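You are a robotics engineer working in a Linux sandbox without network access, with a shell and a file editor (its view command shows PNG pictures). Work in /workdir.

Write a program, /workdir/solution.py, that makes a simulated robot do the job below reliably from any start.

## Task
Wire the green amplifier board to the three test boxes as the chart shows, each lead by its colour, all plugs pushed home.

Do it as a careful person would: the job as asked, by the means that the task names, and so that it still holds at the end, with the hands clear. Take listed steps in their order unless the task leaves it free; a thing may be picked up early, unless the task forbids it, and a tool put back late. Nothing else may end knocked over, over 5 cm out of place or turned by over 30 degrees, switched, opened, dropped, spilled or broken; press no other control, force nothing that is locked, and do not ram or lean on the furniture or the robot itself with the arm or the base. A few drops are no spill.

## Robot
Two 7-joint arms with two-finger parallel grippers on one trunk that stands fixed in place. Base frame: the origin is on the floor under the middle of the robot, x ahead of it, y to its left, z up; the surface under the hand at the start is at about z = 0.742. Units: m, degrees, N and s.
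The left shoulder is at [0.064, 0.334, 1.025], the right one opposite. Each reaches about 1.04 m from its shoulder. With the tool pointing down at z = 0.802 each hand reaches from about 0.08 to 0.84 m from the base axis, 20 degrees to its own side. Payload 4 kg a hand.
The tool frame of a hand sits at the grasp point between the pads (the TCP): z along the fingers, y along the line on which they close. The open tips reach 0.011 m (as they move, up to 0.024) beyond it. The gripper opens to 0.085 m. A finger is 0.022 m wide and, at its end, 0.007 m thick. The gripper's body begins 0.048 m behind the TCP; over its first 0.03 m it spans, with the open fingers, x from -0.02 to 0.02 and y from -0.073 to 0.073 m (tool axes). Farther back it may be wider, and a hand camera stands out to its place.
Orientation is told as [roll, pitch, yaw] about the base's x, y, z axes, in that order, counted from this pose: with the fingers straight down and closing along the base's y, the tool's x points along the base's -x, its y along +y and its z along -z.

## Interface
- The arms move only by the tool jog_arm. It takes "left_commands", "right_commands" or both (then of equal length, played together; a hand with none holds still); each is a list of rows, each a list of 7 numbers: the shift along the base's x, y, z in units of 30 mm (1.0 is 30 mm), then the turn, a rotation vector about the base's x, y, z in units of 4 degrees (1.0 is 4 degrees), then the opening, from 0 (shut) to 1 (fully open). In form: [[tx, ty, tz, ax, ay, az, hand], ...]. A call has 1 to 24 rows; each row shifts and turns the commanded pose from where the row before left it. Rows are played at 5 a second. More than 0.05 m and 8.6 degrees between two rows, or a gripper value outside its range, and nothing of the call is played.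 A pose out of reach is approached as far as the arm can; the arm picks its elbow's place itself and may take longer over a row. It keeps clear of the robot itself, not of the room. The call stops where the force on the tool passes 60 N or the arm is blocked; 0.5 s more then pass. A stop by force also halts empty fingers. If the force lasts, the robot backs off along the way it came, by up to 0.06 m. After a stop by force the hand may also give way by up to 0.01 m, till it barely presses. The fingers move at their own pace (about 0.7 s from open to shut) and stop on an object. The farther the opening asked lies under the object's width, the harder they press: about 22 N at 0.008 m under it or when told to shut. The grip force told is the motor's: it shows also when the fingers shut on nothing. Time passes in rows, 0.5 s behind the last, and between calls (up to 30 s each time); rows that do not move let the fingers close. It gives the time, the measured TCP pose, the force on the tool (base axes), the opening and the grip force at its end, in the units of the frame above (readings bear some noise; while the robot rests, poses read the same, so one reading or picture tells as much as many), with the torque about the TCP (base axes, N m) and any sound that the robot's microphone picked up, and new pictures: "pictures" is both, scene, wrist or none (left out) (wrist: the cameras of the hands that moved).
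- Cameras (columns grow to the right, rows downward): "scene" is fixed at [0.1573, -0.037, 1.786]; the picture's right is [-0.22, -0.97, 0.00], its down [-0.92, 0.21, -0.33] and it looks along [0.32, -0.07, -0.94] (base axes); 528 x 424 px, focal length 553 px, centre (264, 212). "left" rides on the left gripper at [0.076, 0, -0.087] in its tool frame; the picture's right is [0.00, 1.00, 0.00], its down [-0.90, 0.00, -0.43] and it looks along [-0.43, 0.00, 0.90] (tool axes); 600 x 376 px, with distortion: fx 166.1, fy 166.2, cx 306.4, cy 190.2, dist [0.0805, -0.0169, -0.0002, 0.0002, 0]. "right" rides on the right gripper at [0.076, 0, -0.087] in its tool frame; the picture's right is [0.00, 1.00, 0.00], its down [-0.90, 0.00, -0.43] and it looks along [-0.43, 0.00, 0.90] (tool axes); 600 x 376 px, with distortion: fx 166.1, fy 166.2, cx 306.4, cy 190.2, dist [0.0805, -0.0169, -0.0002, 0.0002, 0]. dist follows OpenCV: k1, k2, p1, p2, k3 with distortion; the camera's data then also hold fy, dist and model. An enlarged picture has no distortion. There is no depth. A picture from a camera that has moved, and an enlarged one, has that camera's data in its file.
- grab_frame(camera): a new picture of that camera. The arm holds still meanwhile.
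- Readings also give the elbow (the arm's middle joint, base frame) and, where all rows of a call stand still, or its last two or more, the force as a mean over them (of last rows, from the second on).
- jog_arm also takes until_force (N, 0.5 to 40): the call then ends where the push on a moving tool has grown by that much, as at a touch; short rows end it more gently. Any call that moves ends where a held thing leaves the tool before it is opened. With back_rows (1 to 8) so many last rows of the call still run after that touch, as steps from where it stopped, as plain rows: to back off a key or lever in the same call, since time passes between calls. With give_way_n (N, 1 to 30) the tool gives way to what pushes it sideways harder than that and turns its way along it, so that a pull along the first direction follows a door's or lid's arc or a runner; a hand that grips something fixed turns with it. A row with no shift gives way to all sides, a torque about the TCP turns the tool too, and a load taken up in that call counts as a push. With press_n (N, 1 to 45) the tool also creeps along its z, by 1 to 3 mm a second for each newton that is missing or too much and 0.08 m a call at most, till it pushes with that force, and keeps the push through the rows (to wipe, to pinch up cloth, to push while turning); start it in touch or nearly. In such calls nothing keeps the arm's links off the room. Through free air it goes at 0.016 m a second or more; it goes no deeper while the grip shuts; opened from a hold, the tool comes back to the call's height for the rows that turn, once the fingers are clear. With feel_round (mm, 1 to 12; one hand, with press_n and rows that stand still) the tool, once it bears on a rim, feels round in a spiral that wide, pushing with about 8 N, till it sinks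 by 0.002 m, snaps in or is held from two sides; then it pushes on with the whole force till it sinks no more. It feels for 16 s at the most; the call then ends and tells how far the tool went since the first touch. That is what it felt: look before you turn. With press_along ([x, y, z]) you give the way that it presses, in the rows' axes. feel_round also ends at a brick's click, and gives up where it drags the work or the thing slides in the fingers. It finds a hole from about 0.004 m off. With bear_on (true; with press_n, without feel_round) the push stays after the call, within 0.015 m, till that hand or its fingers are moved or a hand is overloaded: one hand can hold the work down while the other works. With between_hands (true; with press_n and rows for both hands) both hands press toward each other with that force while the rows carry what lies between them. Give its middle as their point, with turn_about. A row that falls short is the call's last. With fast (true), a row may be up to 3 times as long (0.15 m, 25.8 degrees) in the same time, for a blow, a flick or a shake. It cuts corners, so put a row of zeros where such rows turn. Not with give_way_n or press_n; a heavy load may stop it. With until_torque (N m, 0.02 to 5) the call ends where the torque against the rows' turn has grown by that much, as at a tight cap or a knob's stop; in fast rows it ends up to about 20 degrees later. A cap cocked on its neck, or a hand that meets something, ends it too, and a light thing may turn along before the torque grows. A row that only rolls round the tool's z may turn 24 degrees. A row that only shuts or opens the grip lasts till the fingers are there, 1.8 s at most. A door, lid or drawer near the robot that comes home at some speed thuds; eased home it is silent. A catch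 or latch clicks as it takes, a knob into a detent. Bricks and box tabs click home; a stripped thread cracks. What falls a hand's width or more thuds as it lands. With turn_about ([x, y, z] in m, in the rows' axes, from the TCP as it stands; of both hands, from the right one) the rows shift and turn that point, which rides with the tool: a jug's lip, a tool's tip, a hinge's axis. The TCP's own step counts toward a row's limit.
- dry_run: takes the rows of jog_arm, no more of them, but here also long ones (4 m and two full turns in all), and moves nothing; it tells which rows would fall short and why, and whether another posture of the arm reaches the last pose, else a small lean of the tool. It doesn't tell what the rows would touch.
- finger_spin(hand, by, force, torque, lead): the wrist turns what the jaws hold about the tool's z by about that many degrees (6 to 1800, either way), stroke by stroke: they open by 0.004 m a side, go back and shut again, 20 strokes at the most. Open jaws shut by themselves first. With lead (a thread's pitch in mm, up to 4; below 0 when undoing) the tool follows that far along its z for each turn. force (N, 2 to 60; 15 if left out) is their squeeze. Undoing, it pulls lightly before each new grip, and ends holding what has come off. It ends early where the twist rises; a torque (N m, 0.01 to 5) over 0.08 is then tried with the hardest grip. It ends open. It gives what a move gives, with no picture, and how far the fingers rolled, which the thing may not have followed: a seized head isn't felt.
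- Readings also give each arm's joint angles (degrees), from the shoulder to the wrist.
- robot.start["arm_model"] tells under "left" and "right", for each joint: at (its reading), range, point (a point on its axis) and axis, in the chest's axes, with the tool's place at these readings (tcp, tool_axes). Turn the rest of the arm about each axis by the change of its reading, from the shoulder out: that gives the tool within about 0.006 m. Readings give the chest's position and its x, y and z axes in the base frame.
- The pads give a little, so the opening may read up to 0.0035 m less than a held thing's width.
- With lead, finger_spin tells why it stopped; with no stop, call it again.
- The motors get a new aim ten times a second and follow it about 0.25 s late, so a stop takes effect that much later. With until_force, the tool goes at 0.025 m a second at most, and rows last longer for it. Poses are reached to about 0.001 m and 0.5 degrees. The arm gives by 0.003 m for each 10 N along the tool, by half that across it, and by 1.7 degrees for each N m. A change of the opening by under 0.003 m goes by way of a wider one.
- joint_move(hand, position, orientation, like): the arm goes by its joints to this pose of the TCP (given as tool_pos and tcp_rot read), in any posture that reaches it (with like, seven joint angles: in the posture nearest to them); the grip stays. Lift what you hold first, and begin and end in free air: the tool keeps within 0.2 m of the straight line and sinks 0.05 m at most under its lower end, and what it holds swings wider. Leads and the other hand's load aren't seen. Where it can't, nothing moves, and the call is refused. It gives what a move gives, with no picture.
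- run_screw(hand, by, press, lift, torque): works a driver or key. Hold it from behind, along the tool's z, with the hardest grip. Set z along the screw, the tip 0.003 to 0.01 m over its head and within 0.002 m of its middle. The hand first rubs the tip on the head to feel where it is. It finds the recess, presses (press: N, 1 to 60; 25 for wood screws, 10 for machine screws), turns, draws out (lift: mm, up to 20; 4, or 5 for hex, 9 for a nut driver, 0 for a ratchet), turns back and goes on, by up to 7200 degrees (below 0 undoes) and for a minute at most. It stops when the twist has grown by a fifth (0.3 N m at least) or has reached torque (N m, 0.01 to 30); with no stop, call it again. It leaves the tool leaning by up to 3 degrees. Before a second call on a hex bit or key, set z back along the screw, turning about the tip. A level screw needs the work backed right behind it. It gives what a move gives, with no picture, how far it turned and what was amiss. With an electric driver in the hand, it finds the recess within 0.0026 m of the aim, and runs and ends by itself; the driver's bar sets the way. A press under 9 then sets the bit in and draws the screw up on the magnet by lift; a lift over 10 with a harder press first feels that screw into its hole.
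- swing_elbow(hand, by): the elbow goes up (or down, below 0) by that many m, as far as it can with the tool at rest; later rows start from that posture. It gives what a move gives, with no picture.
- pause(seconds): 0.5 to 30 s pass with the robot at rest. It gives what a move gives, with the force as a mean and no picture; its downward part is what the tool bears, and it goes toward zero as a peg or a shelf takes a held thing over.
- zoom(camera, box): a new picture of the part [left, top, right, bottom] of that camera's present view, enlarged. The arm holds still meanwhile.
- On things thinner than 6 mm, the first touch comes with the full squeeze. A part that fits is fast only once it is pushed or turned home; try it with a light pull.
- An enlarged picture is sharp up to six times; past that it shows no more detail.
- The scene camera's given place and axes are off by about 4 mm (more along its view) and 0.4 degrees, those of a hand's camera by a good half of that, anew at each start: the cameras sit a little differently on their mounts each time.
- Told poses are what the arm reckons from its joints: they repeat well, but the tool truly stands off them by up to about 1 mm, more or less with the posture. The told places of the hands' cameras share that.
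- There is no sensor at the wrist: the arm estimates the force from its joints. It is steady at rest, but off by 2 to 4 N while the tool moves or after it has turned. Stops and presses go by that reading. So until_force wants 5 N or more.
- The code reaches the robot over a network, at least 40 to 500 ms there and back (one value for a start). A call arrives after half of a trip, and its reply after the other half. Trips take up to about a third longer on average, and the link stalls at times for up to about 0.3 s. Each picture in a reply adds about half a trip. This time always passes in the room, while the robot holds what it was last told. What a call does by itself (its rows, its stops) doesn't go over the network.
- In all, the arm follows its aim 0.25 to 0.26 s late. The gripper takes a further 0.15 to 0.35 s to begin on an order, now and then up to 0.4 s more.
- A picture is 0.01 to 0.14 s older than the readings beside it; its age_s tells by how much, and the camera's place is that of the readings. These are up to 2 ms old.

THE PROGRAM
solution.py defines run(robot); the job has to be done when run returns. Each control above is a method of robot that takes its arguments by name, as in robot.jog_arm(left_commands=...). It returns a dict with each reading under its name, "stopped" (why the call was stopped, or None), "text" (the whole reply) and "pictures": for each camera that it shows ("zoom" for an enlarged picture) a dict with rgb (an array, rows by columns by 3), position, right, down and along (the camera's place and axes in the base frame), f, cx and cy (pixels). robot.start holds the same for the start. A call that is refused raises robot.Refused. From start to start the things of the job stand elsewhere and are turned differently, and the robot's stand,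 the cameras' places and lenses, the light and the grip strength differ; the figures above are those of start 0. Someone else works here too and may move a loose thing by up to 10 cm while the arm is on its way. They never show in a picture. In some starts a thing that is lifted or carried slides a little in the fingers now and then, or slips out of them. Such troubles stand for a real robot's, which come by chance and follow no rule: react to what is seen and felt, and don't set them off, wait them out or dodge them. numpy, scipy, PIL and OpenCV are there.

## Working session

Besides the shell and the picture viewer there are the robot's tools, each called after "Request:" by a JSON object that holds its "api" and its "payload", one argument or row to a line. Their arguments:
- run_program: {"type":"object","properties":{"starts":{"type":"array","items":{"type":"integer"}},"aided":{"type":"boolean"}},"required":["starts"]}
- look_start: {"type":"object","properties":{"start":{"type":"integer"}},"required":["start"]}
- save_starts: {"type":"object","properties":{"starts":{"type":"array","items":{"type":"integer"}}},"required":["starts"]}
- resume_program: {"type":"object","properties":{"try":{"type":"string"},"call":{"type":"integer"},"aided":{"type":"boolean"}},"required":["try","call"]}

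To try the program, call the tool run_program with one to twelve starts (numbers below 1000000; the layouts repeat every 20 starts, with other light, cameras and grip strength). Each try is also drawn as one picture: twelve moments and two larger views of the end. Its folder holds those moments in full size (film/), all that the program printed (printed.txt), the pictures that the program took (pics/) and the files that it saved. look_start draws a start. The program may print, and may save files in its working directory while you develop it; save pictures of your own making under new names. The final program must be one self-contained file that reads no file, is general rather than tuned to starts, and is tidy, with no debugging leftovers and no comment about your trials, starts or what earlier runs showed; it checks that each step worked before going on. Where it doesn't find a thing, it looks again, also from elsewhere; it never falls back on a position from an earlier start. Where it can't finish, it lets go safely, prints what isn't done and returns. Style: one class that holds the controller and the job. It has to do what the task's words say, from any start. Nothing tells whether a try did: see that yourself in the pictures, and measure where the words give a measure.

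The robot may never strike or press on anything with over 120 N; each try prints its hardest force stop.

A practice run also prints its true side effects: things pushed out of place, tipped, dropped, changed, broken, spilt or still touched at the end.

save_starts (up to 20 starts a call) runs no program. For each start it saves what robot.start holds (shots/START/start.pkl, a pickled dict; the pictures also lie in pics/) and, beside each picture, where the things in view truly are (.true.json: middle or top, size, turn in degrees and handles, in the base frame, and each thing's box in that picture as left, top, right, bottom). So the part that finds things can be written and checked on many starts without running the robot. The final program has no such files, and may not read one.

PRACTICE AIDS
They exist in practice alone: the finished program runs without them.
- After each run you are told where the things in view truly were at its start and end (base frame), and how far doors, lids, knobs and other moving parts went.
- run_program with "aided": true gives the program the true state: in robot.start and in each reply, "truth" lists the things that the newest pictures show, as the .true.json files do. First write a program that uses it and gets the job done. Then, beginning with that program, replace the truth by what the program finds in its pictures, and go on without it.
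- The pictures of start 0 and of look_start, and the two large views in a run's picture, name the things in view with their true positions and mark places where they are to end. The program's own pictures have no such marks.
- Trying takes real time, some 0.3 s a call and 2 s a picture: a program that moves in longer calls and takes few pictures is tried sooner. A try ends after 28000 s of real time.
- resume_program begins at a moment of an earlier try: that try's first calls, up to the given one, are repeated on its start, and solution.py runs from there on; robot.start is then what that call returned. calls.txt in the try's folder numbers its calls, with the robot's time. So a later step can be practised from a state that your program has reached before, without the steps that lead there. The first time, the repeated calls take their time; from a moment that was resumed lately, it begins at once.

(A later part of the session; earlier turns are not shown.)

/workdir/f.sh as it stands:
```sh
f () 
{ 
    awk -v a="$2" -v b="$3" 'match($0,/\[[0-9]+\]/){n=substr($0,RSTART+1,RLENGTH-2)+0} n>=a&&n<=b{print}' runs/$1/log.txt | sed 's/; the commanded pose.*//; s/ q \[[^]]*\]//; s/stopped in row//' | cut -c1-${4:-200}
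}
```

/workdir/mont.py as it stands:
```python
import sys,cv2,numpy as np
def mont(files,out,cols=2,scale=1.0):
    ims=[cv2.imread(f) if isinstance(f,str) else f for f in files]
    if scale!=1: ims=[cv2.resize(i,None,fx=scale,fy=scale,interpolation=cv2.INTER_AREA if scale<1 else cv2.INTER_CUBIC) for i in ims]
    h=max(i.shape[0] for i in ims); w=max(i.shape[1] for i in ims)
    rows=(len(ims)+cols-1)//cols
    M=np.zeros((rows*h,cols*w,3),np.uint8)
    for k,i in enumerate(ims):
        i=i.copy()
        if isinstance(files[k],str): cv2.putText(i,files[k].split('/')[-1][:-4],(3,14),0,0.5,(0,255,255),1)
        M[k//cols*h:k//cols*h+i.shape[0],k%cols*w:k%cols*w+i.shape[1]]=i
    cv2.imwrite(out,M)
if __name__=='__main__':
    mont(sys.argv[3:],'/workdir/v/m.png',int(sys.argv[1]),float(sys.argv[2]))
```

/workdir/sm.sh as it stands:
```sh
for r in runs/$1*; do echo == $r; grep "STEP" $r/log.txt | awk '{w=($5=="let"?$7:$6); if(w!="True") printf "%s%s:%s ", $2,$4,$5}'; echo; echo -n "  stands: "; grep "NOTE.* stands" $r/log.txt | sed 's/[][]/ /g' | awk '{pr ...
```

Request:
{"api": "run_program", "payload": {
  "starts": [53,55,56,59,42,47,54,57,68,70,60,58]
}}

```text
start 53: the program ran to its end; ended at 1383 s after 548 calls; force stops 0; side effects: none; picture: runs/027_start53/film.png
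truly, at the start (base frame, m): red test lead middle [0.497, -0.221, 0.744]; red plug middle [0.402, -0.197, 0.747], turned 93.0 degrees; red plug middle [0.404, -0.233, 0.747], turned 93.0 degrees; black test lead middle [0.707, 0.22, 0.744]; black plug middle [0.619, 0.26, 0.747], turned 76.0 degrees; black plug middle [0.611, 0.225, 0.747], turned 76.0 degrees; yellow test lead middle [0.516, -0.373, 0.75]; yellow plug middle [0.428, -0.337, 0.747], turned 79.0 degrees; yellow plug middle [0.421, -0.372, 0.747], turned 79.0 degrees; green test lead middle [0.487, 0.088, 0.744]; green plug middle [0.392, 0.102, 0.747], turned 92.0 degrees; green plug middle [0.393, 0.066, 0.747], turned 92.0 degrees; blue test lead middle [0.563, 0.151, 0.744]; blue plug middle [0.494, 0.218, 0.747], turned 56.0 degrees; blue plug middle [0.474, 0.188, 0.747], turned 56.0 degrees; white test lead middle [0.621, -0.356, 0.744]
truly, at the end (base frame, m): red test lead middle [0.603, 0.098, 0.814]; red plug middle [0.539, 0.084, 0.789], turned -164.0 degrees; red plug middle [0.62, 0.043, 0.809], turned 120.0 degrees; black test lead middle [0.633, -0.004, 0.831]; black plug middle [0.621, 0.005, 0.809], turned 62.0 degrees; black plug middle [0.564, -0.027, 0.789], turned 116.0 degrees; yellow test lead middle [0.592, 0.042, 0.821]; yellow plug middle [0.627, -0.044, 0.809], turned 146.0 degrees; yellow plug middle [0.53, 0.121, 0.789], turned -169.0 degrees; green test lead middle [0.615, 0.012, 0.838]; green plug middle [0.547, 0.047, 0.789], turned 119.0 degrees; green plug middle [0.628, -0.082, 0.809], turned 73.0 degrees; blue test lead middle [0.617, -0.069, 0.846]; blue plug middle [0.556, 0.01, 0.789], turned 104.0 degrees; blue plug middle [0.641, -0.172, 0.809], turned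 74.0 degrees; white test lead middle [0.619, -0.016, 0.844]
red True 309.9; yellow True 546.2; green True 764.1; blue True 972.1; white True 1175.2; black True 1383.1; All six leads are plugged in.

start 55: the program ran to its end; ended at 1334 s after 561 calls; force stops 0; side effects: none; picture: runs/027_start55/film.png
truly, at the start (base frame, m): red test lead middle [0.627, -0.233, 0.744]; red plug middle [0.531, -0.229, 0.747], turned 98.0 degrees; red plug middle [0.536, -0.265, 0.747], turned 98.0 degrees; black test lead middle [0.614, 0.351, 0.744]; black plug middle [0.529, 0.307, 0.747], turned 128.0 degrees; black plug middle [0.551, 0.278, 0.747], turned 128.0 degrees; yellow test lead middle [0.514, -0.309, 0.744]; yellow plug middle [0.417, -0.314, 0.747], turned 104.0 degrees; yellow plug middle [0.426, -0.349, 0.747], turned 104.0 degrees; green test lead middle [0.493, 0.127, 0.744]; green plug middle [0.398, 0.138, 0.747], turned 94.0 degrees; green plug middle [0.4, 0.102, 0.747], turned 94.0 degrees; blue test lead middle [0.669, 0.141, 0.744]; blue plug middle [0.589, 0.195, 0.747], turned 67.0 degrees; blue plug middle [0.575, 0.162, 0.747], turned 67.0 degrees; white test lead middle [0.516, -0.407, 0.744]
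truly, at the end (base frame, m): red test lead middle [0.618, 0.011, 0.821]; red plug middle [0.622, 0.046, 0.809], turned 111.0 degrees; red plug middle [0.55, -0.013, 0.789], turned 151.0 degrees; black test lead middle [0.614, -0.05, 0.83]; black plug middle [0.62, 0.008, 0.809], turned 58.0 degrees; black plug middle [0.55, -0.127, 0.789], turned 113.0 degrees; yellow test lead middle [0.614, 0.001, 0.822]; yellow plug middle [0.62, -0.051, 0.809], turned 125.0 degrees; yellow plug middle [0.55, 0.025, 0.789], turned 176.0 degrees; green test lead middle [0.619, -0.062, 0.827]; green plug middle [0.62, -0.089, 0.809], turned 94.0 degrees; green plug middle [0.55, -0.051, 0.789], turned 110.0 degrees; blue test lead middle [0.616, -0.122, 0.825]; blue plug middle [0.616, -0.151, 0.809], turned 77.0 degrees; blue plug middle [0.55, -0.089, 0.789], turned 94.0 degrees; white test lead middle [0.596, -0.137, 0.84]
red True 262.8; yellow True 459.7; green True 663.5; blue True 917.6; white True 1113.3; black True 1333.5; All six leads are plugged in.

start 56: the program ran to its end; ended at 1394 s after 578 calls; force stops 0; side effects: none; picture: runs/027_start56/film.png
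truly, at the start (base frame, m): red test lead middle [0.479, -0.232, 0.744]; red plug middle [0.383, -0.248, 0.747], turned 110.0 degrees; red plug middle [0.396, -0.282, 0.747], turned 110.0 degrees; black test lead middle [0.573, 0.292, 0.744]; black plug middle [0.477, 0.294, 0.747], turned 100.0 degrees; black plug middle [0.483, 0.258, 0.747], turned 100.0 degrees; yellow test lead middle [0.582, -0.263, 0.744]; yellow plug middle [0.489, -0.234, 0.747], turned 84.0 degrees; yellow plug middle [0.485, -0.27, 0.747], turned 84.0 degrees; green test lead middle [0.5, 0.085, 0.744]; green plug middle [0.424, 0.144, 0.747], turned 63.0 degrees; green plug middle [0.408, 0.112, 0.747], turned 63.0 degrees; blue test lead middle [0.647, 0.221, 0.744]; blue plug middle [0.555, 0.195, 0.747], turned 116.0 degrees; blue plug middle [0.571, 0.163, 0.747], turned 116.0 degrees; white test lead middle [0.551, -0.369, 0.744]
truly, at the end (base frame, m): red test lead middle [0.584, 0.058, 0.825]; red plug middle [0.544, -0.01, 0.789], turned -180.0 degrees; red plug middle [0.62, 0.041, 0.809], turned 156.0 degrees; black test lead middle [0.616, -0.057, 0.827]; black plug middle [0.62, 0.003, 0.809], turned 73.0 degrees; black plug middle [0.548, -0.124, 0.789], turned 98.0 degrees; yellow test lead middle [0.615, 0.006, 0.826]; yellow plug middle [0.542, 0.027, 0.789], turned 144.0 degrees; yellow plug middle [0.62, -0.051, 0.809], turned -154.0 degrees; green test lead middle [0.602, -0.09, 0.818]; green plug middle [0.62, -0.089, 0.809], turned 107.0 degrees; green plug middle [0.545, -0.049, 0.789], turned 81.0 degrees; blue test lead middle [0.616, -0.116, 0.827]; blue plug middle [0.618, -0.154, 0.809], turned 81.0 degrees; blue plug middle [0.546, -0.087, 0.789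], turned 111.0 degrees; white test lead middle [0.62, -0.148, 0.852]
red True 259.5; yellow True 462.4; green True 740.4; blue True 976.9; white True 1165.0; black True 1393.8; All six leads are plugged in.

start 59: the program ran to its end; ended at 1340 s after 524 calls; force stops 0; side effects: none; picture: runs/027_start59/film.png
truly, at the start (base frame, m): red test lead middle [0.546, -0.28, 0.744]; red plug middle [0.452, -0.256, 0.747], turned 86.0 degrees; red plug middle [0.45, -0.292, 0.747], turned 86.0 degrees; black test lead middle [0.665, 0.262, 0.744]; black plug middle [0.573, 0.29, 0.747], turned 83.0 degrees; black plug middle [0.569, 0.254, 0.747], turned 83.0 degrees; yellow test lead middle [0.566, -0.371, 0.744]; yellow plug middle [0.475, -0.338, 0.747], turned 81.0 degrees; yellow plug middle [0.469, -0.373, 0.747], turned 81.0 degrees; green test lead middle [0.544, 0.1, 0.744]; green plug middle [0.447, 0.094, 0.747], turned 104.0 degrees; green plug middle [0.456, 0.06, 0.747], turned 104.0 degrees; blue test lead middle [0.57, 0.165, 0.744]; blue plug middle [0.496, 0.227, 0.747], turned 61.0 degrees; blue plug middle [0.478, 0.196, 0.747], turned 61.0 degrees; white test lead middle [0.739, -0.299, 0.744]
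truly, at the end (base frame, m): red test lead middle [0.633, 0.061, 0.83]; red plug middle [0.594, -0.01, 0.789], turned -170.0 degrees; red plug middle [0.67, 0.041, 0.809], turned 133.0 degrees; black test lead middle [0.661, -0.051, 0.827]; black plug middle [0.67, 0.003, 0.809], turned 64.0 degrees; black plug middle [0.594, -0.124, 0.789], turned 112.0 degrees; yellow test lead middle [0.667, 0.009, 0.828]; yellow plug middle [0.594, 0.028, 0.789], turned 174.0 degrees; yellow plug middle [0.67, -0.051, 0.809], turned 173.0 degrees; green test lead middle [0.622, -0.086, 0.828]; green plug middle [0.594, -0.048, 0.789], turned 143.0 degrees; green plug middle [0.67, -0.089, 0.809], turned 64.0 degrees; blue test lead middle [0.664, -0.111, 0.827]; blue plug middle [0.67, -0.143, 0.809], turned 86.0 degrees; blue plug middle [0.594, -0.086, 0.789], turned 111.0 degrees; white test lead middle [0.669, -0.153, 0.864]
red True 283.2; yellow True 476.7; green True 721.1; blue True 938.9; white True 1136.0; black True 1339.4; All six leads are plugged in.

start 42: the program ran to its end; ended at 1318 s after 511 calls; force stops 0; side effects: none; picture: runs/027_start42/film.png
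truly, at the start (base frame, m): red test lead middle [0.539, -0.259, 0.744]; red plug middle [0.445, -0.238, 0.747], turned 88.0 degrees; red plug middle [0.444, -0.274, 0.747], turned 88.0 degrees; black test lead middle [0.525, 0.322, 0.744]; black plug middle [0.435, 0.288, 0.747], turned 121.0 degrees; black plug middle [0.453, 0.258, 0.747], turned 121.0 degrees; yellow test lead middle [0.391, -0.265, 0.744]; yellow plug middle [0.307, -0.232, 0.747], turned 112.0 degrees; yellow plug middle [0.32, -0.265, 0.747], turned 112.0 degrees; green test lead middle [0.579, 0.144, 0.744]; green plug middle [0.482, 0.144, 0.747], turned 100.0 degrees; green plug middle [0.489, 0.109, 0.747], turned 100.0 degrees; blue test lead middle [0.448, 0.15, 0.744]; blue plug middle [0.367, 0.154, 0.747], turned 74.0 degrees; blue plug middle [0.356, 0.119, 0.747], turned 74.0 degrees; white test lead middle [0.56, -0.442, 0.744]
truly, at the end (base frame, m): red test lead middle [0.486, 0.058, 0.827]; red plug middle [0.45, -0.013, 0.789], turned 174.0 degrees; red plug middle [0.52, 0.041, 0.809], turned 159.0 degrees; black test lead middle [0.517, -0.057, 0.83]; black plug middle [0.52, 0.003, 0.809], turned 72.0 degrees; black plug middle [0.45, -0.127, 0.789], turned 102.0 degrees; yellow test lead middle [0.524, 0.0, 0.827]; yellow plug middle [0.45, 0.025, 0.789], turned 143.0 degrees; yellow plug middle [0.52, -0.051, 0.809], turned 175.0 degrees; green test lead middle [0.485, -0.026, 0.855]; green plug middle [0.45, -0.051, 0.789], turned 113.0 degrees; green plug middle [0.52, -0.089, 0.809], turned 77.0 degrees; blue test lead middle [0.518, -0.093, 0.844]; blue plug middle [0.45, -0.089, 0.789], turned 28.0 degrees; blue plug middle [0.52, -0.143, 0.809], turned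 87.0 degrees; white test lead middle [0.486, -0.15, 0.813]
red True 285.5; yellow True 486.8; green True 707.6; blue True 899.8; white True 1108.4; black True 1317.4; All six leads are plugged in.

start 47: the program ran to its end; ended at 1245 s after 553 calls; force stops 0; side effects: none; picture: runs/027_start47/film.png
truly, at the start (base frame, m): red test lead middle [0.51, -0.4, 0.744]; red plug middle [0.433, -0.342, 0.747], turned 64.0 degrees; red plug middle [0.417, -0.374, 0.747], turned 64.0 degrees; black test lead middle [0.707, 0.104, 0.744]; black plug middle [0.63, 0.162, 0.747], turned 63.0 degrees; black plug middle [0.614, 0.13, 0.747], turned 63.0 degrees; yellow test lead middle [0.593, -0.461, 0.745]; yellow plug middle [0.519, -0.397, 0.748], turned 61.0 degrees; yellow plug middle [0.501, -0.428, 0.747], turned 60.0 degrees; green test lead middle [0.487, -0.068, 0.744]; green plug middle [0.398, -0.032, 0.748], turned 78.0 degrees; green plug middle [0.39, -0.067, 0.747], turned 78.0 degrees; blue test lead middle [0.609, 0.092, 0.744]; blue plug middle [0.511, 0.101, 0.747], turned 107.0 degrees; blue plug middle [0.522, 0.067, 0.747], turned 107.0 degrees; white test lead middle [0.696, -0.524, 0.744]
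truly, at the end (base frame, m): red test lead middle [0.567, -0.043, 0.829]; red plug middle [0.523, -0.117, 0.789], turned -179.0 degrees; red plug middle [0.62, -0.059, 0.809], turned 141.0 degrees; black test lead middle [0.61, -0.155, 0.831]; black plug middle [0.62, -0.097, 0.809], turned 54.0 degrees; black plug middle [0.541, -0.229, 0.789], turned 111.0 degrees; yellow test lead middle [0.589, -0.113, 0.826]; yellow plug middle [0.62, -0.151, 0.809], turned 149.0 degrees; yellow plug middle [0.517, -0.079, 0.789], turned 167.0 degrees; green test lead middle [0.613, -0.158, 0.827]; green plug middle [0.529, -0.154, 0.789], turned 44.0 degrees; green plug middle [0.62, -0.189, 0.809], turned 51.0 degrees; blue test lead middle [0.609, -0.203, 0.829]; blue plug middle [0.618, -0.252, 0.809], turned 60.0 degrees; blue plug middle [0.535, -0.192, 0.789], turned 135.0 degrees; white test lead middle [0.616, -0.247, 0.855]
red True 237.5; yellow True 408.9; green True 629.0; blue True 830.1; white True 1051.3; black True 1244.8; All six leads are plugged in.

start 54: the program ran to its end; ended at 1276 s after 557 calls; force stops 0; side effects: none; picture: runs/027_start54/film.png
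truly, at the start (base frame, m): red test lead middle [0.617, -0.278, 0.749]; red plug middle [0.523, -0.26, 0.747], turned 91.0 degrees; red plug middle [0.523, -0.296, 0.747], turned 91.0 degrees; black test lead middle [0.742, 0.268, 0.744]; black plug middle [0.648, 0.291, 0.747], turned 87.0 degrees; black plug middle [0.646, 0.255, 0.747], turned 87.0 degrees; yellow test lead middle [0.69, -0.251, 0.744]; yellow plug middle [0.601, -0.288, 0.747], turned 124.0 degrees; yellow plug middle [0.621, -0.318, 0.747], turned 123.0 degrees; green test lead middle [0.628, 0.152, 0.744]; green plug middle [0.531, 0.145, 0.747], turned 108.0 degrees; green plug middle [0.542, 0.111, 0.747], turned 108.0 degrees; blue test lead middle [0.718, 0.202, 0.744]; blue plug middle [0.623, 0.217, 0.747], turned 91.0 degrees; blue plug middle [0.624, 0.181, 0.747], turned 91.0 degrees; white test lead middle [0.612, -0.37, 0.744]
truly, at the end (base frame, m): red test lead middle [0.692, 0.055, 0.825]; red plug middle [0.65, -0.013, 0.789], turned -170.0 degrees; red plug middle [0.72, 0.041, 0.809], turned 146.0 degrees; black test lead middle [0.716, -0.057, 0.826]; black plug middle [0.72, 0.003, 0.809], turned 56.0 degrees; black plug middle [0.65, -0.127, 0.789], turned 110.0 degrees; yellow test lead middle [0.717, 0.003, 0.819]; yellow plug middle [0.72, -0.051, 0.809], turned 136.0 degrees; yellow plug middle [0.65, 0.025, 0.789], turned 178.0 degrees; green test lead middle [0.696, -0.03, 0.834]; green plug middle [0.65, -0.051, 0.789], turned 106.0 degrees; green plug middle [0.72, -0.088, 0.809], turned 72.0 degrees; blue test lead middle [0.721, -0.103, 0.829]; blue plug middle [0.72, -0.145, 0.809], turned 83.0 degrees; blue plug middle [0.65, -0.089, 0.789], turned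 113.0 degrees; white test lead middle [0.725, -0.158, 0.858]
red True 277.3; yellow True 476.3; green True 692.2; blue True 881.1; white True 1057.5; black True 1276.2; All six leads are plugged in.

start 57: the program ran to its end; ended at 1642 s after 720 calls; force stops 0; side effects: none; picture: runs/027_start57/film.png
truly, at the start (base frame, m): red test lead middle [0.575, -0.265, 0.744]; red plug middle [0.483, -0.247, 0.747], turned 84.0 degrees; red plug middle [0.48, -0.282, 0.747], turned 84.0 degrees; black test lead middle [0.588, 0.203, 0.749]; black plug middle [0.525, 0.276, 0.747], turned -142.0 degrees; black plug middle [0.511, 0.25, 0.748], turned -115.0 degrees; yellow test lead middle [0.694, -0.277, 0.744]; yellow plug middle [0.6, -0.301, 0.747], turned 115.0 degrees; yellow plug middle [0.616, -0.333, 0.747], turned 115.0 degrees; green test lead middle [0.759, 0.149, 0.744]; green plug middle [0.664, 0.132, 0.747], turned 111.0 degrees; green plug middle [0.677, 0.098, 0.747], turned 111.0 degrees; blue test lead middle [0.636, 0.211, 0.746]; blue plug middle [0.55, 0.199, 0.748], turned 114.0 degrees; blue plug middle [0.541, 0.18, 0.747], turned 105.0 degrees; white test lead middle [0.603, -0.385, 0.744]
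truly, at the end (base frame, m): red test lead middle [0.63, -0.031, 0.815]; red plug middle [0.596, -0.014, 0.789], turned 174.0 degrees; red plug middle [0.67, 0.041, 0.809], turned 106.0 degrees; black test lead middle [0.609, -0.036, 0.837]; black plug middle [0.594, -0.128, 0.789], turned 126.0 degrees; black plug middle [0.67, 0.003, 0.809], turned 36.0 degrees; yellow test lead middle [0.66, -0.006, 0.82]; yellow plug middle [0.67, -0.051, 0.809], turned 140.0 degrees; yellow plug middle [0.597, 0.024, 0.789], turned 169.0 degrees; green test lead middle [0.616, -0.079, 0.823]; green plug middle [0.595, -0.052, 0.789], turned 138.0 degrees; green plug middle [0.67, -0.089, 0.809], turned 67.0 degrees; blue test lead middle [0.666, -0.086, 0.852]; blue plug middle [0.595, -0.09, 0.789], turned 61.0 degrees; blue plug middle [0.67, -0.143, 0.809], turned 76.0 degrees; white test lead middle [0.661, -0.139, 0.861]
red True 253.5; yellow True 449.1; green True 663.4; blue True 1171.8; white True 1418.2; black True 1642.1; All six leads are plugged in.

start 68: the program ran to its end; ended at 1342 s after 589 calls; force stops 0; side effects: none; picture: runs/027_start68/film.png
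truly, at the start (base frame, m): red test lead middle [0.38, -0.303, 0.773]; red plug middle [0.301, -0.279, 0.747], turned 81.0 degrees; red plug middle [0.295, -0.314, 0.747], turned 81.0 degrees; black test lead middle [0.38, 0.113, 0.744]; black plug middle [0.286, 0.132, 0.747], turned 89.0 degrees; black plug middle [0.285, 0.096, 0.747], turned 89.0 degrees; yellow test lead middle [0.475, -0.358, 0.744]; yellow plug middle [0.382, -0.334, 0.747], turned 87.0 degrees; yellow plug middle [0.38, -0.37, 0.747], turned 87.0 degrees; green test lead middle [0.581, 0.011, 0.744]; green plug middle [0.485, 0.025, 0.747], turned 92.0 degrees; green plug middle [0.487, -0.011, 0.747], turned 92.0 degrees; blue test lead middle [0.388, 0.016, 0.744]; blue plug middle [0.293, -0.002, 0.747], turned 111.0 degrees; blue plug middle [0.306, -0.035, 0.747], turned 111.0 degrees; white test lead middle [0.499, -0.504, 0.744]
truly, at the end (base frame, m): red test lead middle [0.489, -0.116, 0.821]; red plug middle [0.45, -0.113, 0.789], turned 128.0 degrees; red plug middle [0.52, -0.059, 0.809], turned 9.0 degrees; black test lead middle [0.463, -0.137, 0.836]; black plug middle [0.45, -0.227, 0.789], turned 112.0 degrees; black plug middle [0.52, -0.097, 0.809], turned 43.0 degrees; yellow test lead middle [0.523, -0.087, 0.833]; yellow plug middle [0.45, -0.075, 0.789], turned 172.0 degrees; yellow plug middle [0.52, -0.152, 0.809], turned 150.0 degrees; green test lead middle [0.462, -0.174, 0.826]; green plug middle [0.45, -0.151, 0.789], turned 117.0 degrees; green plug middle [0.52, -0.189, 0.809], turned 65.0 degrees; blue test lead middle [0.495, -0.175, 0.853]; blue plug middle [0.45, -0.189, 0.789], turned 93.0 degrees; blue plug middle [0.52, -0.243, 0.809],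 turned 65.0 degrees; white test lead middle [0.504, -0.235, 0.854]
red True 265.6; yellow True 516.6; green True 733.6; blue True 911.1; white True 1129.3; black True 1342.2; All six leads are plugged in.

start 70: the program ran to its end; ended at 1244 s after 538 calls; force stops 0; side effects: none; picture: runs/027_start70/film.png
truly, at the start (base frame, m): red test lead middle [0.625, -0.272, 0.744]; red plug middle [0.537, -0.232, 0.747], turned 76.0 degrees; red plug middle [0.528, -0.267, 0.747], turned 76.0 degrees; black test lead middle [0.588, 0.258, 0.744]; black plug middle [0.501, 0.3, 0.747], turned 74.0 degrees; black plug middle [0.491, 0.266, 0.747], turned 74.0 degrees; yellow test lead middle [0.698, -0.371, 0.744]; yellow plug middle [0.62, -0.315, 0.747], turned 65.0 degrees; yellow plug middle [0.605, -0.347, 0.747], turned 65.0 degrees; green test lead middle [0.512, 0.138, 0.747]; green plug middle [0.419, 0.123, 0.747], turned 108.0 degrees; green plug middle [0.427, 0.09, 0.747], turned 111.0 degrees; blue test lead middle [0.501, 0.19, 0.745]; blue plug middle [0.41, 0.223, 0.747], turned 81.0 degrees; blue plug middle [0.405, 0.187, 0.747], turned 85.0 degrees; white test lead middle [0.527, -0.322, 0.744]
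truly, at the end (base frame, m): red test lead middle [0.585, 0.062, 0.831]; red plug middle [0.55, -0.013, 0.789], turned -178.0 degrees; red plug middle [0.626, 0.049, 0.809], turned 128.0 degrees; black test lead middle [0.621, -0.053, 0.828]; black plug middle [0.627, 0.011, 0.809], turned 56.0 degrees; black plug middle [0.55, -0.127, 0.789], turned 109.0 degrees; yellow test lead middle [0.603, -0.013, 0.811]; yellow plug middle [0.55, 0.025, 0.789], turned -99.0 degrees; yellow plug middle [0.62, -0.051, 0.809], turned 152.0 degrees; green test lead middle [0.608, -0.03, 0.826]; green plug middle [0.55, -0.051, 0.789], turned 55.0 degrees; green plug middle [0.62, -0.089, 0.809], turned 82.0 degrees; blue test lead middle [0.558, -0.118, 0.826]; blue plug middle [0.62, -0.143, 0.809], turned -121.0 degrees; blue plug middle [0.55, -0.089, 0.789], turned -36.0 degrees; white test lead middle [0.617, -0.139, 0.856]
red True 250.7; yellow True 474.0; green True 681.7; blue True 871.9; white True 1057.3; black True 1244.2; All six leads are plugged in.

start 60: the program ran to its end; ended at 1268 s after 546 calls; force stops 0; side effects: none; picture: runs/027_start60/film.png
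truly, at the start (base frame, m): red test lead middle [0.489, -0.364, 0.744]; red plug middle [0.397, -0.332, 0.747], turned 81.0 degrees; red plug middle [0.392, -0.368, 0.747], turned 81.0 degrees; black test lead middle [0.597, 0.175, 0.744]; black plug middle [0.502, 0.193, 0.747], turned 89.0 degrees; black plug middle [0.502, 0.157, 0.747], turned 89.0 degrees; yellow test lead middle [0.386, -0.329, 0.746]; yellow plug middle [0.29, -0.341, 0.747], turned 113.0 degrees; yellow plug middle [0.304, -0.375, 0.747], turned 113.0 degrees; green test lead middle [0.377, -0.055, 0.773]; green plug middle [0.298, -0.06, 0.747], turned 95.0 degrees; green plug middle [0.301, -0.096, 0.747], turned 95.0 degrees; blue test lead middle [0.42, 0.083, 0.744]; blue plug middle [0.327, 0.06, 0.747], turned 115.0 degrees; blue plug middle [0.342, 0.027, 0.747], turned 115.0 degrees; white test lead middle [0.514, -0.439, 0.744]
truly, at the end (base frame, m): red test lead middle [0.517, -0.094, 0.823]; red plug middle [0.52, -0.059, 0.809], turned 112.0 degrees; red plug middle [0.45, -0.113, 0.789], turned 157.0 degrees; black test lead middle [0.511, -0.148, 0.841]; black plug middle [0.52, -0.097, 0.809], turned 55.0 degrees; black plug middle [0.45, -0.227, 0.789], turned 110.0 degrees; yellow test lead middle [0.519, -0.086, 0.842]; yellow plug middle [0.45, -0.075, 0.789], turned 159.0 degrees; yellow plug middle [0.52, -0.151, 0.809], turned -163.0 degrees; green test lead middle [0.499, -0.19, 0.812]; green plug middle [0.52, -0.189, 0.809], turned 171.0 degrees; green plug middle [0.45, -0.151, 0.789], turned -167.0 degrees; blue test lead middle [0.465, -0.228, 0.824]; blue plug middle [0.45, -0.189, 0.789], turned 112.0 degrees; blue plug middle [0.524, -0.253,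 0.809], turned 66.0 degrees; white test lead middle [0.496, -0.245, 0.822]
red True 257.6; yellow True 495.1; green True 679.3; blue True 870.1; white True 1059.8; black True 1268.3; All six leads are plugged in.

start 58: the program ran to its end; ended at 1526 s after 624 calls; force stops 0; side effects: none; picture: runs/027_start58/film.png
truly, at the start (base frame, m): red test lead middle [0.58, -0.281, 0.744]; red plug middle [0.505, -0.222, 0.747], turned 63.0 degrees; red plug middle [0.489, -0.254, 0.747], turned 63.0 degrees; black test lead middle [0.616, 0.224, 0.744]; black plug middle [0.52, 0.214, 0.747], turned 106.0 degrees; black plug middle [0.53, 0.18, 0.747], turned 106.0 degrees; yellow test lead middle [0.74, -0.275, 0.744]; yellow plug middle [0.646, -0.298, 0.747], turned 115.0 degrees; yellow plug middle [0.662, -0.331, 0.747], turned 115.0 degrees; green test lead middle [0.594, 0.038, 0.744]; green plug middle [0.509, 0.084, 0.747], turned 72.0 degrees; green plug middle [0.498, 0.049, 0.747], turned 72.0 degrees; blue test lead middle [0.789, 0.16, 0.744]; blue plug middle [0.707, 0.21, 0.747], turned 69.0 degrees; blue plug middle [0.694, 0.177, 0.747], turned 69.0 degrees; white test lead middle [0.678, -0.372, 0.744]
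truly, at the end (base frame, m): red test lead middle [0.692, 0.061, 0.829]; red plug middle [0.649, -0.01, 0.789], turned 177.0 degrees; red plug middle [0.728, 0.044, 0.809], turned 124.0 degrees; black test lead middle [0.665, -0.031, 0.84]; black plug middle [0.645, -0.124, 0.789], turned 133.0 degrees; black plug middle [0.728, 0.006, 0.809], turned 37.0 degrees; yellow test lead middle [0.723, 0.01, 0.832]; yellow plug middle [0.65, 0.028, 0.789], turned 179.0 degrees; yellow plug middle [0.72, -0.051, 0.809], turned 177.0 degrees; green test lead middle [0.729, -0.065, 0.824]; green plug middle [0.72, -0.089, 0.809], turned 85.0 degrees; green plug middle [0.648, -0.048, 0.789], turned 101.0 degrees; blue test lead middle [0.715, -0.115, 0.826]; blue plug middle [0.72, -0.143, 0.809], turned 91.0 degrees; blue plug middle [0.647, -0.086, 0.789], turned 98.0 degrees; white test lead middle [0.673, -0.171, 0.817]
red True 270.9; yellow True 464.3; green True 685.2; blue True 911.9; white True 1310.5; black True 1526.3; All six leads are plugged in.
```

```bash
cd /workdir; bash sm.sh 027 2>&1 | cut -c1-260; grep -n "pushed" runs/027_*/log.txt | cut -c1-200
```

```text
== runs/027_start42

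  stands: 0.49/-0.7 0.42/-1.5 0.44/-0.7 0.40/-1.7 0.46/-0.7 0.38/-1.2 0.47/-0.5 0.40/-1.6 0.25/-0.1 0.25/-2.1 0.49/-0.3 0.29/-1.9 
  heard:  12 HEARD snap 1 HEARD thud 
0
== runs/027_start47

  stands: 0.48/-1.2 0.41/-2.1 0.40/-1.2 0.34/-1.9 0.45/1.0 0.34/-1.5 0.48/-0.1 0.34/-1.4 0.28/-1.5 0.30/-1.7 0.51/-0.3 0.16/-0.1 
  heard:  12 HEARD snap 2 HEARD thud 
1
      3  stopped in row 7 (right hand): the force on the tool changed by as much as was asked; the
      1  stopped in row 9 (right hand): the force on the tool changed by as much as was asked; the
== runs/027_start53
[81]red:take 
  stands: 0.48/-0.4 0.43/-1.7 0.47/-0.5 0.38/-1.2 0.51/0.2 0.42/-1.3 0.49/-0.3 0.38/-2.0 0.23/-1.9 0.30/-0.4 0.51/0.7 0.28/-1.7 
  heard:  1 HEARD pop 12 HEARD snap 
1
== runs/027_start54

  stands: 0.50/0.7 0.43/-1.7 0.41/-2.1 0.43/-0.9 0.47/0.1 0.37/-2.2 0.48/-1.0 0.34/-2.3 0.26/-1.9 0.28/-2.1 0.54/0.6 0.26/-1.9 
  heard:  12 HEARD snap 1 HEARD thud 
0
      6  stopped in row 7 (left hand): the force on the tool changed by as much as was asked; the 
      2  stopped in row 7 (right hand): the force on the tool changed by as much as was asked; the
== runs/027_start55

  stands: 0.51/0.2 0.40/-1.8 0.48/-0.2 0.38/-1.5 0.49/-0.5 0.43/-1.7 0.49/-0.2 0.38/-1.7 0.24/-1.9 0.29/-1.7 0.49/0.2 0.26/3.1 
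  heard:  12 HEARD snap 4 HEARD thud 
0
      1  stopped in row 9 (right hand): the force on the tool changed by as much as was asked; the
== runs/027_start56

  stands: 0.51/0.5 0.40/-2.0 0.40/-1.9 0.36/-1.9 0.50/-0.4 0.34/-0.0 0.51/0.1 0.35/-1.8 0.29/-0.2 0.32/-0.4 0.52/0.1 0.35/-2.0 
  heard:  12 HEARD snap 
0
      2  stopped in row 7 (left hand): the force on the tool changed by as much as was asked; the 
      3  stopped in row 9 (right hand): the force on the tool changed by as much as was asked; the
== runs/027_start57
[299]blue:pick [370]blue:first [394]blue:first [423]blue:first [476]blue:first [556]white:take 
  stands: 0.49/-0.0 0.39/-1.2 0.40/-1.9 0.38/-0.8 0.37/-0.6 0.36/-1.4 0.39/1.3 0.38/2.9 0.42/2.6 0.41/2.9 0.46/-0.0 0.33/-1.6 0.24/-0.3 0.24/-1.0 0.53/0.1 0.16/-0.5 
  heard:  1 HEARD pop 13 HEARD snap 1 HEARD thud 
0
      1  stopped in row 8 (left hand): the force on the tool changed by as much as was asked; the 
== runs/027_start58
[403]white:take [425]white:take [434]white:take 
  stands: 0.48/-1.0 0.43/-1.3 0.41/-0.2 0.37/-1.8 0.49/-0.6 0.41/-0.7 0.48/-0.3 0.35/-2.1 0.24/-2.0 0.27/-1.8 0.50/-0.3 0.42/-1.6 
  heard:  12 HEARD snap 1 HEARD thud 
14
== runs/027_start59

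  stands: 0.49/0.4 0.42/-1.6 0.42/-0.4 0.40/-1.5 0.44/-0.1 0.42/-1.4 0.47/-0.3 0.36/-1.7 0.24/-0.3 0.27/-1.7 0.41/-0.0 0.40/-1.5 
  heard:  12 HEARD snap 
0
== runs/027_start60
[125]yellow:pick 
  stands: 0.51/-0.2 0.36/-1.1 0.30/-1.8 0.40/-0.6 0.43/-0.1 0.37/-1.7 0.48/-0.3 0.40/-1.4 0.28/-1.8 0.26/-1.9 0.32/-0.3 0.28/0.6 
  heard:  12 HEARD snap 1 HEARD thud 
0
      1  stopped in row 6 (right hand): the force on the tool changed by as much as was asked; the
      2  stopped in row 7 (left hand): the force on the tool changed by as much as was asked; the 
      1  stopped in row 7 (right hand): the force on the tool changed by as much as was asked; the
== runs/027_start68
[218]yellow:second [452]white:take 
  stands: 0.50/-0.3 0.44/-0.8 0.47/0.3 0.35/3.0 0.41/-1.4 0.41/-0.3 0.37/-1.8 0.32/-0.4 0.38/-1.3 0.29/-2.4 0.31/-0.2 0.50/-0.0 0.27/0.7 
  heard:  12 HEARD snap 
0
      1  stopped in row 7 (left hand): the force on the tool changed by as much as was asked; the 
      3  stopped in row 7 (right hand): the force on the tool changed by as much as was asked; the
      1  stopped in row 9 (right hand): the force on the tool changed by as much as was asked; the
== runs/027_start70

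  stands: 0.48/-0.2 0.38/-1.7 0.46/-0.3 0.40/-1.7 0.46/-0.1 0.37/-1.0 0.47/-0.5 0.39/-1.3 0.23/-2.1 0.29/-2.0 0.36/0.6 0.37/-1.2 
  heard:  12 HEARD snap 
0
runs/027_start47/log.txt:398:  [240] pic p054_gre_find_pushed left
runs/027_start47/log.txt:399:NOTE [240] pushed 1.0057 [-0.0132 -0.003   0.    ] [0. 0. 8.]
runs/027_start47/log.txt:899:  [529] pic p110_bla_find_pushed right
runs/027_start47/log.txt:900:NOTE [529] pushed 0.5342 [ 0.0036 -0.0042  0.    ] [0. 0. 0.]
runs/027_start53/log.txt:898:  [532] pic p113_bla_find_pushed right
runs/027_start53/log.txt:899:NOTE [532] pushed 0.4988 [0.0162 0.006  0.    ] [0. 0. 0.]
runs/027_start55/log.txt:160:  [106] pic p031_red_find_pushed right
runs/027_start55/log.txt:161:NOTE [106] pushed 0.4749 [-0.0012 -0.0018  0.    ] [0. 0. 0.]
runs/027_start70/log.txt:894:  [523] pic p107_bla_find_pushed right
runs/027_start70/log.txt:895:NOTE [523] pushed 0.4512 [0.0156 0.0048 0.    ] [0. 0. 0.]
```

View /workdir/runs/027_start53/film.png

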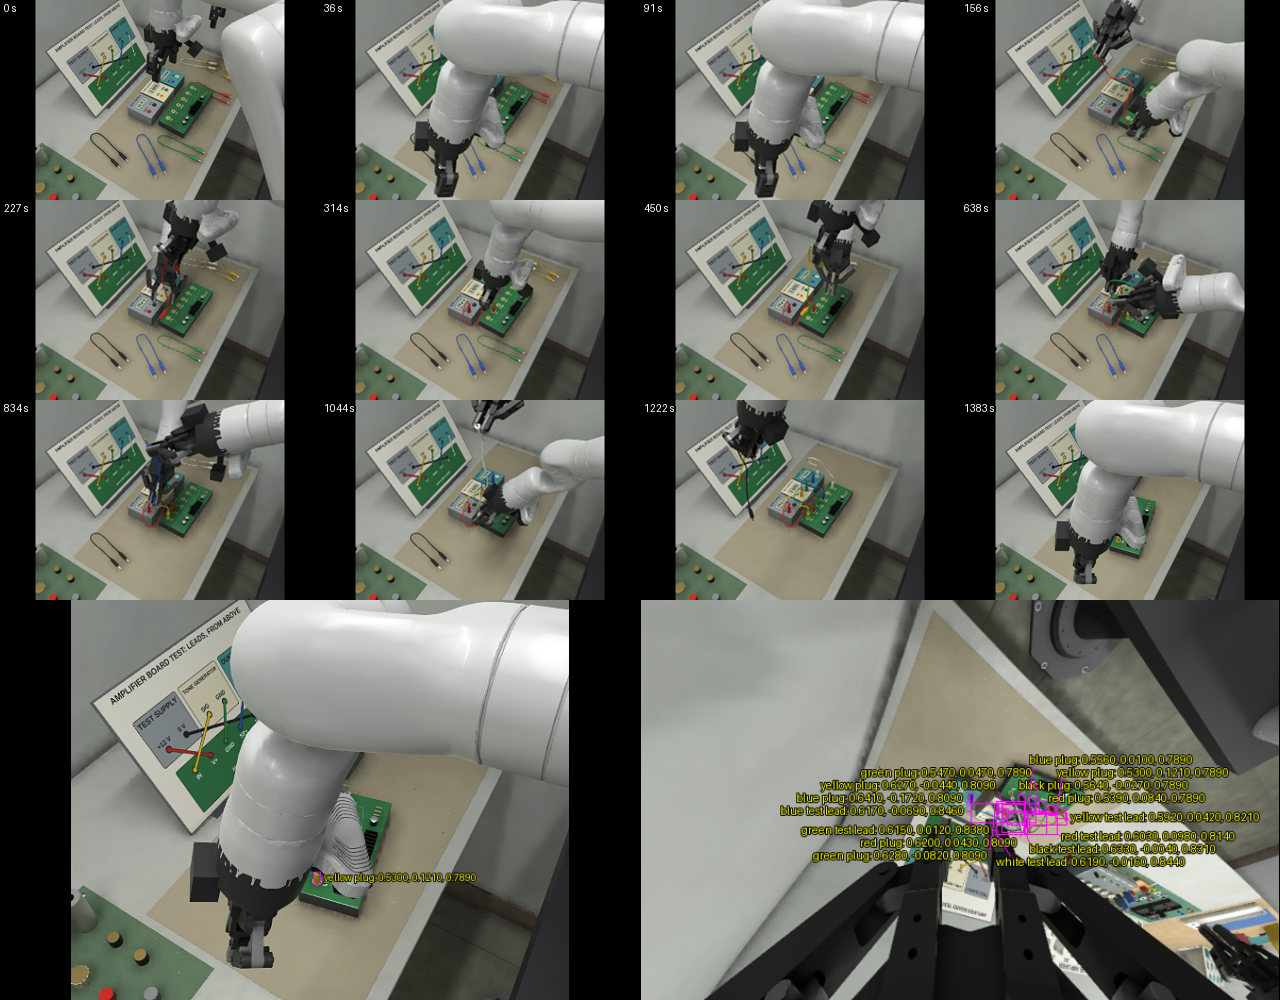

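```bash
cd /workdir; . ./f.sh; f 027_start53 505 548 150 | cut -c1-150; python3 mont.py 3 0.9 runs/027_start53/p10[89]*.png runs/027_start53/p11[0-6]*.png
```

```text
  [505] t1307.8 jog_arm l [0.4605, 0.1598, 0.9518] [0.2, -25.3, 9.0] F [0.0, 0.1, -0.2] gap 0.0121 
  [505] t1307.8 jog_arm r [0.5968, 0.1059, 1.1206] [-0.2, -25.1, 75.1] F [0.1, 0.4, 0.3] gap 0.0121 
  [506] t1313.1 jog_arm l [0.4596, 0.1599, 0.9515] [0.0, -24.8, 9.5] F [-0.2, 1.7, 0.4] gap 0.0121 
  [506] t1313.1 jog_arm r [0.5997, 0.0501, 1.022] [0.1, -15.0, 68.5] F [-0.2, -0.7, 0.5] gap 0.0121 
<< take_hanging True cpu 7.4
NOTE [506] STEP black take True {'left': 'upright', 'right': 'upright'}
>> plug_in [left black [board 4] 0] [506]
NOTE [506] roll 0
  [507] t1314.3 swing_elbow l [0.4596, 0.1599, 0.9515] [0.0, -24.8, 9.5] F [-0.4, 1.6, 0.9] gap 0.0121 
  [508] t1316.1 jog_arm l [0.4992, 0.0594, 0.9396] [-0.1, -28.2, 3.1] F [-0.5, 3.0, 0.3] gap 0.0121 
  [508] t1316.1 jog_arm r [0.6076, -0.062, 0.9878] [0.4, -15.2, 58.5] F [0.6, -0.1, -0.6] gap 0.0121 
  [509] t1317.3 swing_elbow l [0.4989, 0.0591, 0.9398] [-0.2, -28.2, 3.2] F [-0.6, 1.9, 0.2] gap 0.0121 
  [510] t1319.3 jog_arm l [0.5384, -0.0411, 0.9272] [-0.2, -31.8, -2.9] F [-0.2, 4.1, -0.8] gap 0.0121 
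  [510] t1319.3 jog_arm r [0.6165, -0.1735, 0.9521] [0.0, -14.9, 48.1] F [1.6, -1.5, 0.5] gap 0.0121 
  [511] t1320.4 swing_elbow l [0.5384, -0.041, 0.9271] [-0.2, -31.8, -2.8] F [-0.4, 4.4, -1.1] gap 0.0121 
  [512] t1323.0 jog_arm l [0.5777, -0.1418, 0.9165] [0.6, -34.6, -10.1] F [-1.5, 2.9, 0.0] gap 0.0121 
  [512] t1323.0 jog_arm r [0.6257, -0.2853, 0.9176] [0.0, -14.9, 37.9] F [2.2, -2.6, -1.2] gap 0.0121 
  [513] pic p109_bla_aim left
NOTE [513] ring [0.3188 0.6904 0.    ] 0.9483
  [514] t1325.9 jog_arm l [0.5101, -0.1316, 0.8917] [0.8, -34.9, -13.5] F [-0.1, 0.1, -1.5] gap 0.0121 
  [514] t1325.9 jog_arm r [0.6257, -0.2855, 0.9177] [0.0, -14.9, 37.8] F [2.6, -2.1, -2.2] gap 0.0121 
  [515] t1327.8 jog_arm l [0.5093, -0.1323, 0.837] [0.8, -35.0, -13.5] F [-1.0, 2.4, 0.3] gap 0.0121 
  [515] t1327.8 jog_arm r [0.6253, -0.2856, 0.9173] [0.0, -14.9, 37.8] F [2.9, -2.6, -2.0] gap 0.0121 
  [516] t1330.2 jog_arm l [0.5568, -0.1351, 0.8389] [0.6, -34.7, -10.4] F [-0.5, 2.2, -1.5] gap 0.0121 
  [516] t1330.2 jog_arm r [0.6252, -0.2856, 0.9173] [0.0, -14.9, 38.3] F [2.5, -1.9, -1.5] gap 0.0121 
  [517] t1331.4 jog_arm l [0.5388, -0.133, 0.8415] [0.6, -34.7, -11.5] F [0.6, 2.1, 0.5] gap 0.0121 
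  [517] t1331.4 jog_arm r [0.6251, -0.2852, 0.9172] [0.0, -15.5, 38.4] F [2.2, -1.8, -1.8] gap 0.0121 
  [518] pic p110_bla_aim left
NOTE [518] ring [ 0.6191 -0.4965 -0.    ] 0.9107
NOTE [518] grip left 0.4794 [ 0.0072 -0.0008  0.0217] [-0.5668  0.0049 -0.8239] 34.5253 0.0109 was 0.4804 0.4794
  [519] t1334.8 jog_arm l [0.539, -0.1339, 0.8371] [0.5, -34.6, -11.3] F [-0.4, 2.0, 0.9] gap 0.0121 
  [519] t1334.8 jog_arm r [0.625, -0.2848, 0.918] [0.0, -14.9, 37.8] F [1.6, -3.1, -2.1] gap 0.0121 
  [520] t1337.0 jog_arm l [0.5376, -0.134, 0.8268] [0.3, -34.5, -11.3] F [-3.1, -1.7, 1.7] gap 0.0121 
NOTE [520] depth 0.0053
  [521] t1339.9 jog_arm l [0.5385, -0.134, 0.8151] [0.1, -35.4, -11.0] F [-5.9, 4.8, 21.8] gap 0.0121 
   HEARD snap
NOTE [521] pressed 21 0.0169 True
  [522] t1340.9 jog_arm l [0.5384, -0.1338, 0.8151] [-0.1, -35.2, -10.9] F [-2.7, 0.4, 9.3] gap 0.0121 
  [523] t1342.0 jog_arm l [0.5385, -0.1338, 0.8151] [-0.1, -35.1, -10.9] F [-1.2, -1.8, 4.6] gap 0.0121 
  [524] pic p111_bla_stands_proud left
NOTE [524] stands 0.5076 [-0.0001 -0.0003  0.0007]
  [525] t1345.2 jog_arm l [0.5384, -0.1338, 0.815] [-0.1, -35.2, -10.9] F [-0.5, -2.3, -1.7] gap 0.0245 
  [526] t1346.9 jog_arm l [0.5098, -0.1271, 0.8517] [0.3, -34.8, -11.1] F [-1.3, -0.7, 0.1] gap 0.0245 
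  [527] t1348.3 jog_arm l [0.5095, -0.1274, 0.9318] [0.3, -34.7, -11.1] F [-1.6, -1.2, -1.1] gap 0.0245 
  [528] t1352.5 jog_arm l [0.4596, 0.3799, 1.1004] [-0.2, -15.1, 39.4] F [-0.6, -2.3, -1.9] gap 0.0245 
<< plug_in True cpu 3.0
NOTE [528] STEP black first True {'left': None, 'right': 'upright'}
>> plug_in [right black [box 1] 0] [528]
NOTE [528] roll 0
  [529] t1354.8 jog_arm r [0.63, -0.1269, 0.9246] [1.7, -25.0, 50.9] F [-0.3, -3.2, -2.1] gap 0.0121 
  [530] t1357.0 jog_arm r [0.6344, 0.0292, 0.9272] [0.7, -34.8, 66.0] F [-2.4, -9.6, -7.4] gap 0.0121 
   HEARD pop
  [531] pic p112_bla_aim right
NOTE [531] ring [ 3.3032 -5.1159  0.    ] 0.3627
  [532] pic p113_bla_find_pushed right
NOTE [532] pushed 0.4988 [0.0162 0.006  0.    ] [0. 0. 0.]
  [533] t1359.3 jog_arm r [0.5977, 0.0235, 0.937] [0.2, -36.1, 66.4] F [0.9, -3.4, -5.8] gap 0.0121 
  [534] pic p114_bla_aim right
NOTE [534] ring [-0.0694  0.3557  0.    ] 0.3238
  [535] t1361.3 jog_arm r [0.618, 0.0023, 0.911] [1.1, -36.1, 63.9] F [-1.2, 0.5, -0.6] gap 0.0121 
  [536] t1363.1 jog_arm r [0.6176, -0.0026, 0.8576] [0.6, -35.8, 64.2] F [-0.9, 0.9, 0.2] gap 0.0121 
  [537] pic p115_bla_aim right
NOTE [537] ring [0.7842 1.5195 0.    ] 0.7367
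NOTE [537] grip right 0.2692 [0.0054 0.0001 0.0189] [-0.5794  0.005  -0.815 ] 35.4082 0.0076 was 0.2890 0.2692
  [538] t1367.0 jog_arm r [0.6175, -0.0021, 0.8551] [0.4, -35.1, 63.8] F [-1.2, 0.6, 0.2] gap 0.0121 
  [539] t1369.2 jog_arm r [0.6175, -0.0016, 0.8443] [0.4, -35.2, 63.9] F [0.4, 1.3, 4.3] gap 0.0121 
NOTE [539] depth 0.0056
  [540] t1372.1 jog_arm r [0.6175, -0.0018, 0.8325] [0.0, -35.6, 64.2] F [-2.9, -2.1, 21.5] gap 0.0121 
   HEARD snap
NOTE [540] pressed 21 0.0174 True
  [541] t1373.1 jog_arm r [0.6177, -0.0018, 0.8325] [0.3, -35.4, 64.2] F [0.0, -0.3, 9.1] gap 0.0121 
  [542] t1374.2 jog_arm r [0.6177, -0.0018, 0.8325] [0.2, -35.4, 64.1] F [3.2, 0.6, 4.4] gap 0.0121 
  [543] pic p116_bla_stands_proud right
NOTE [543] stands 0.2793 [ 0.     -0.     -0.0017]
  [544] t1377.0 jog_arm r [0.6175, -0.0023, 0.8315] [0.4, -34.9, 64.0] F [1.8, 0.3, 2.1] gap 0.0245 
  [545] t1378.6 jog_arm r [0.6055, -0.029, 0.872] [0.5, -35.0, 63.9] F [2.3, -0.6, -1.0] gap 0.0245 
  [546] t1379.8 jog_arm r [0.605, -0.0284, 0.9324] [0.5, -34.9, 63.9] F [1.8, -1.4, -0.6] gap 0.0245 
  [547] t1383.1 jog_arm r [0.4403, -0.3237, 1.17] [-0.2, -15.4, 34.7] F [4.7, -2.4, -0.6] gap 0.0245 
<< plug_in True cpu 3.3
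NOTE [547] STEP black second True {'left': None, 'right': None}
```

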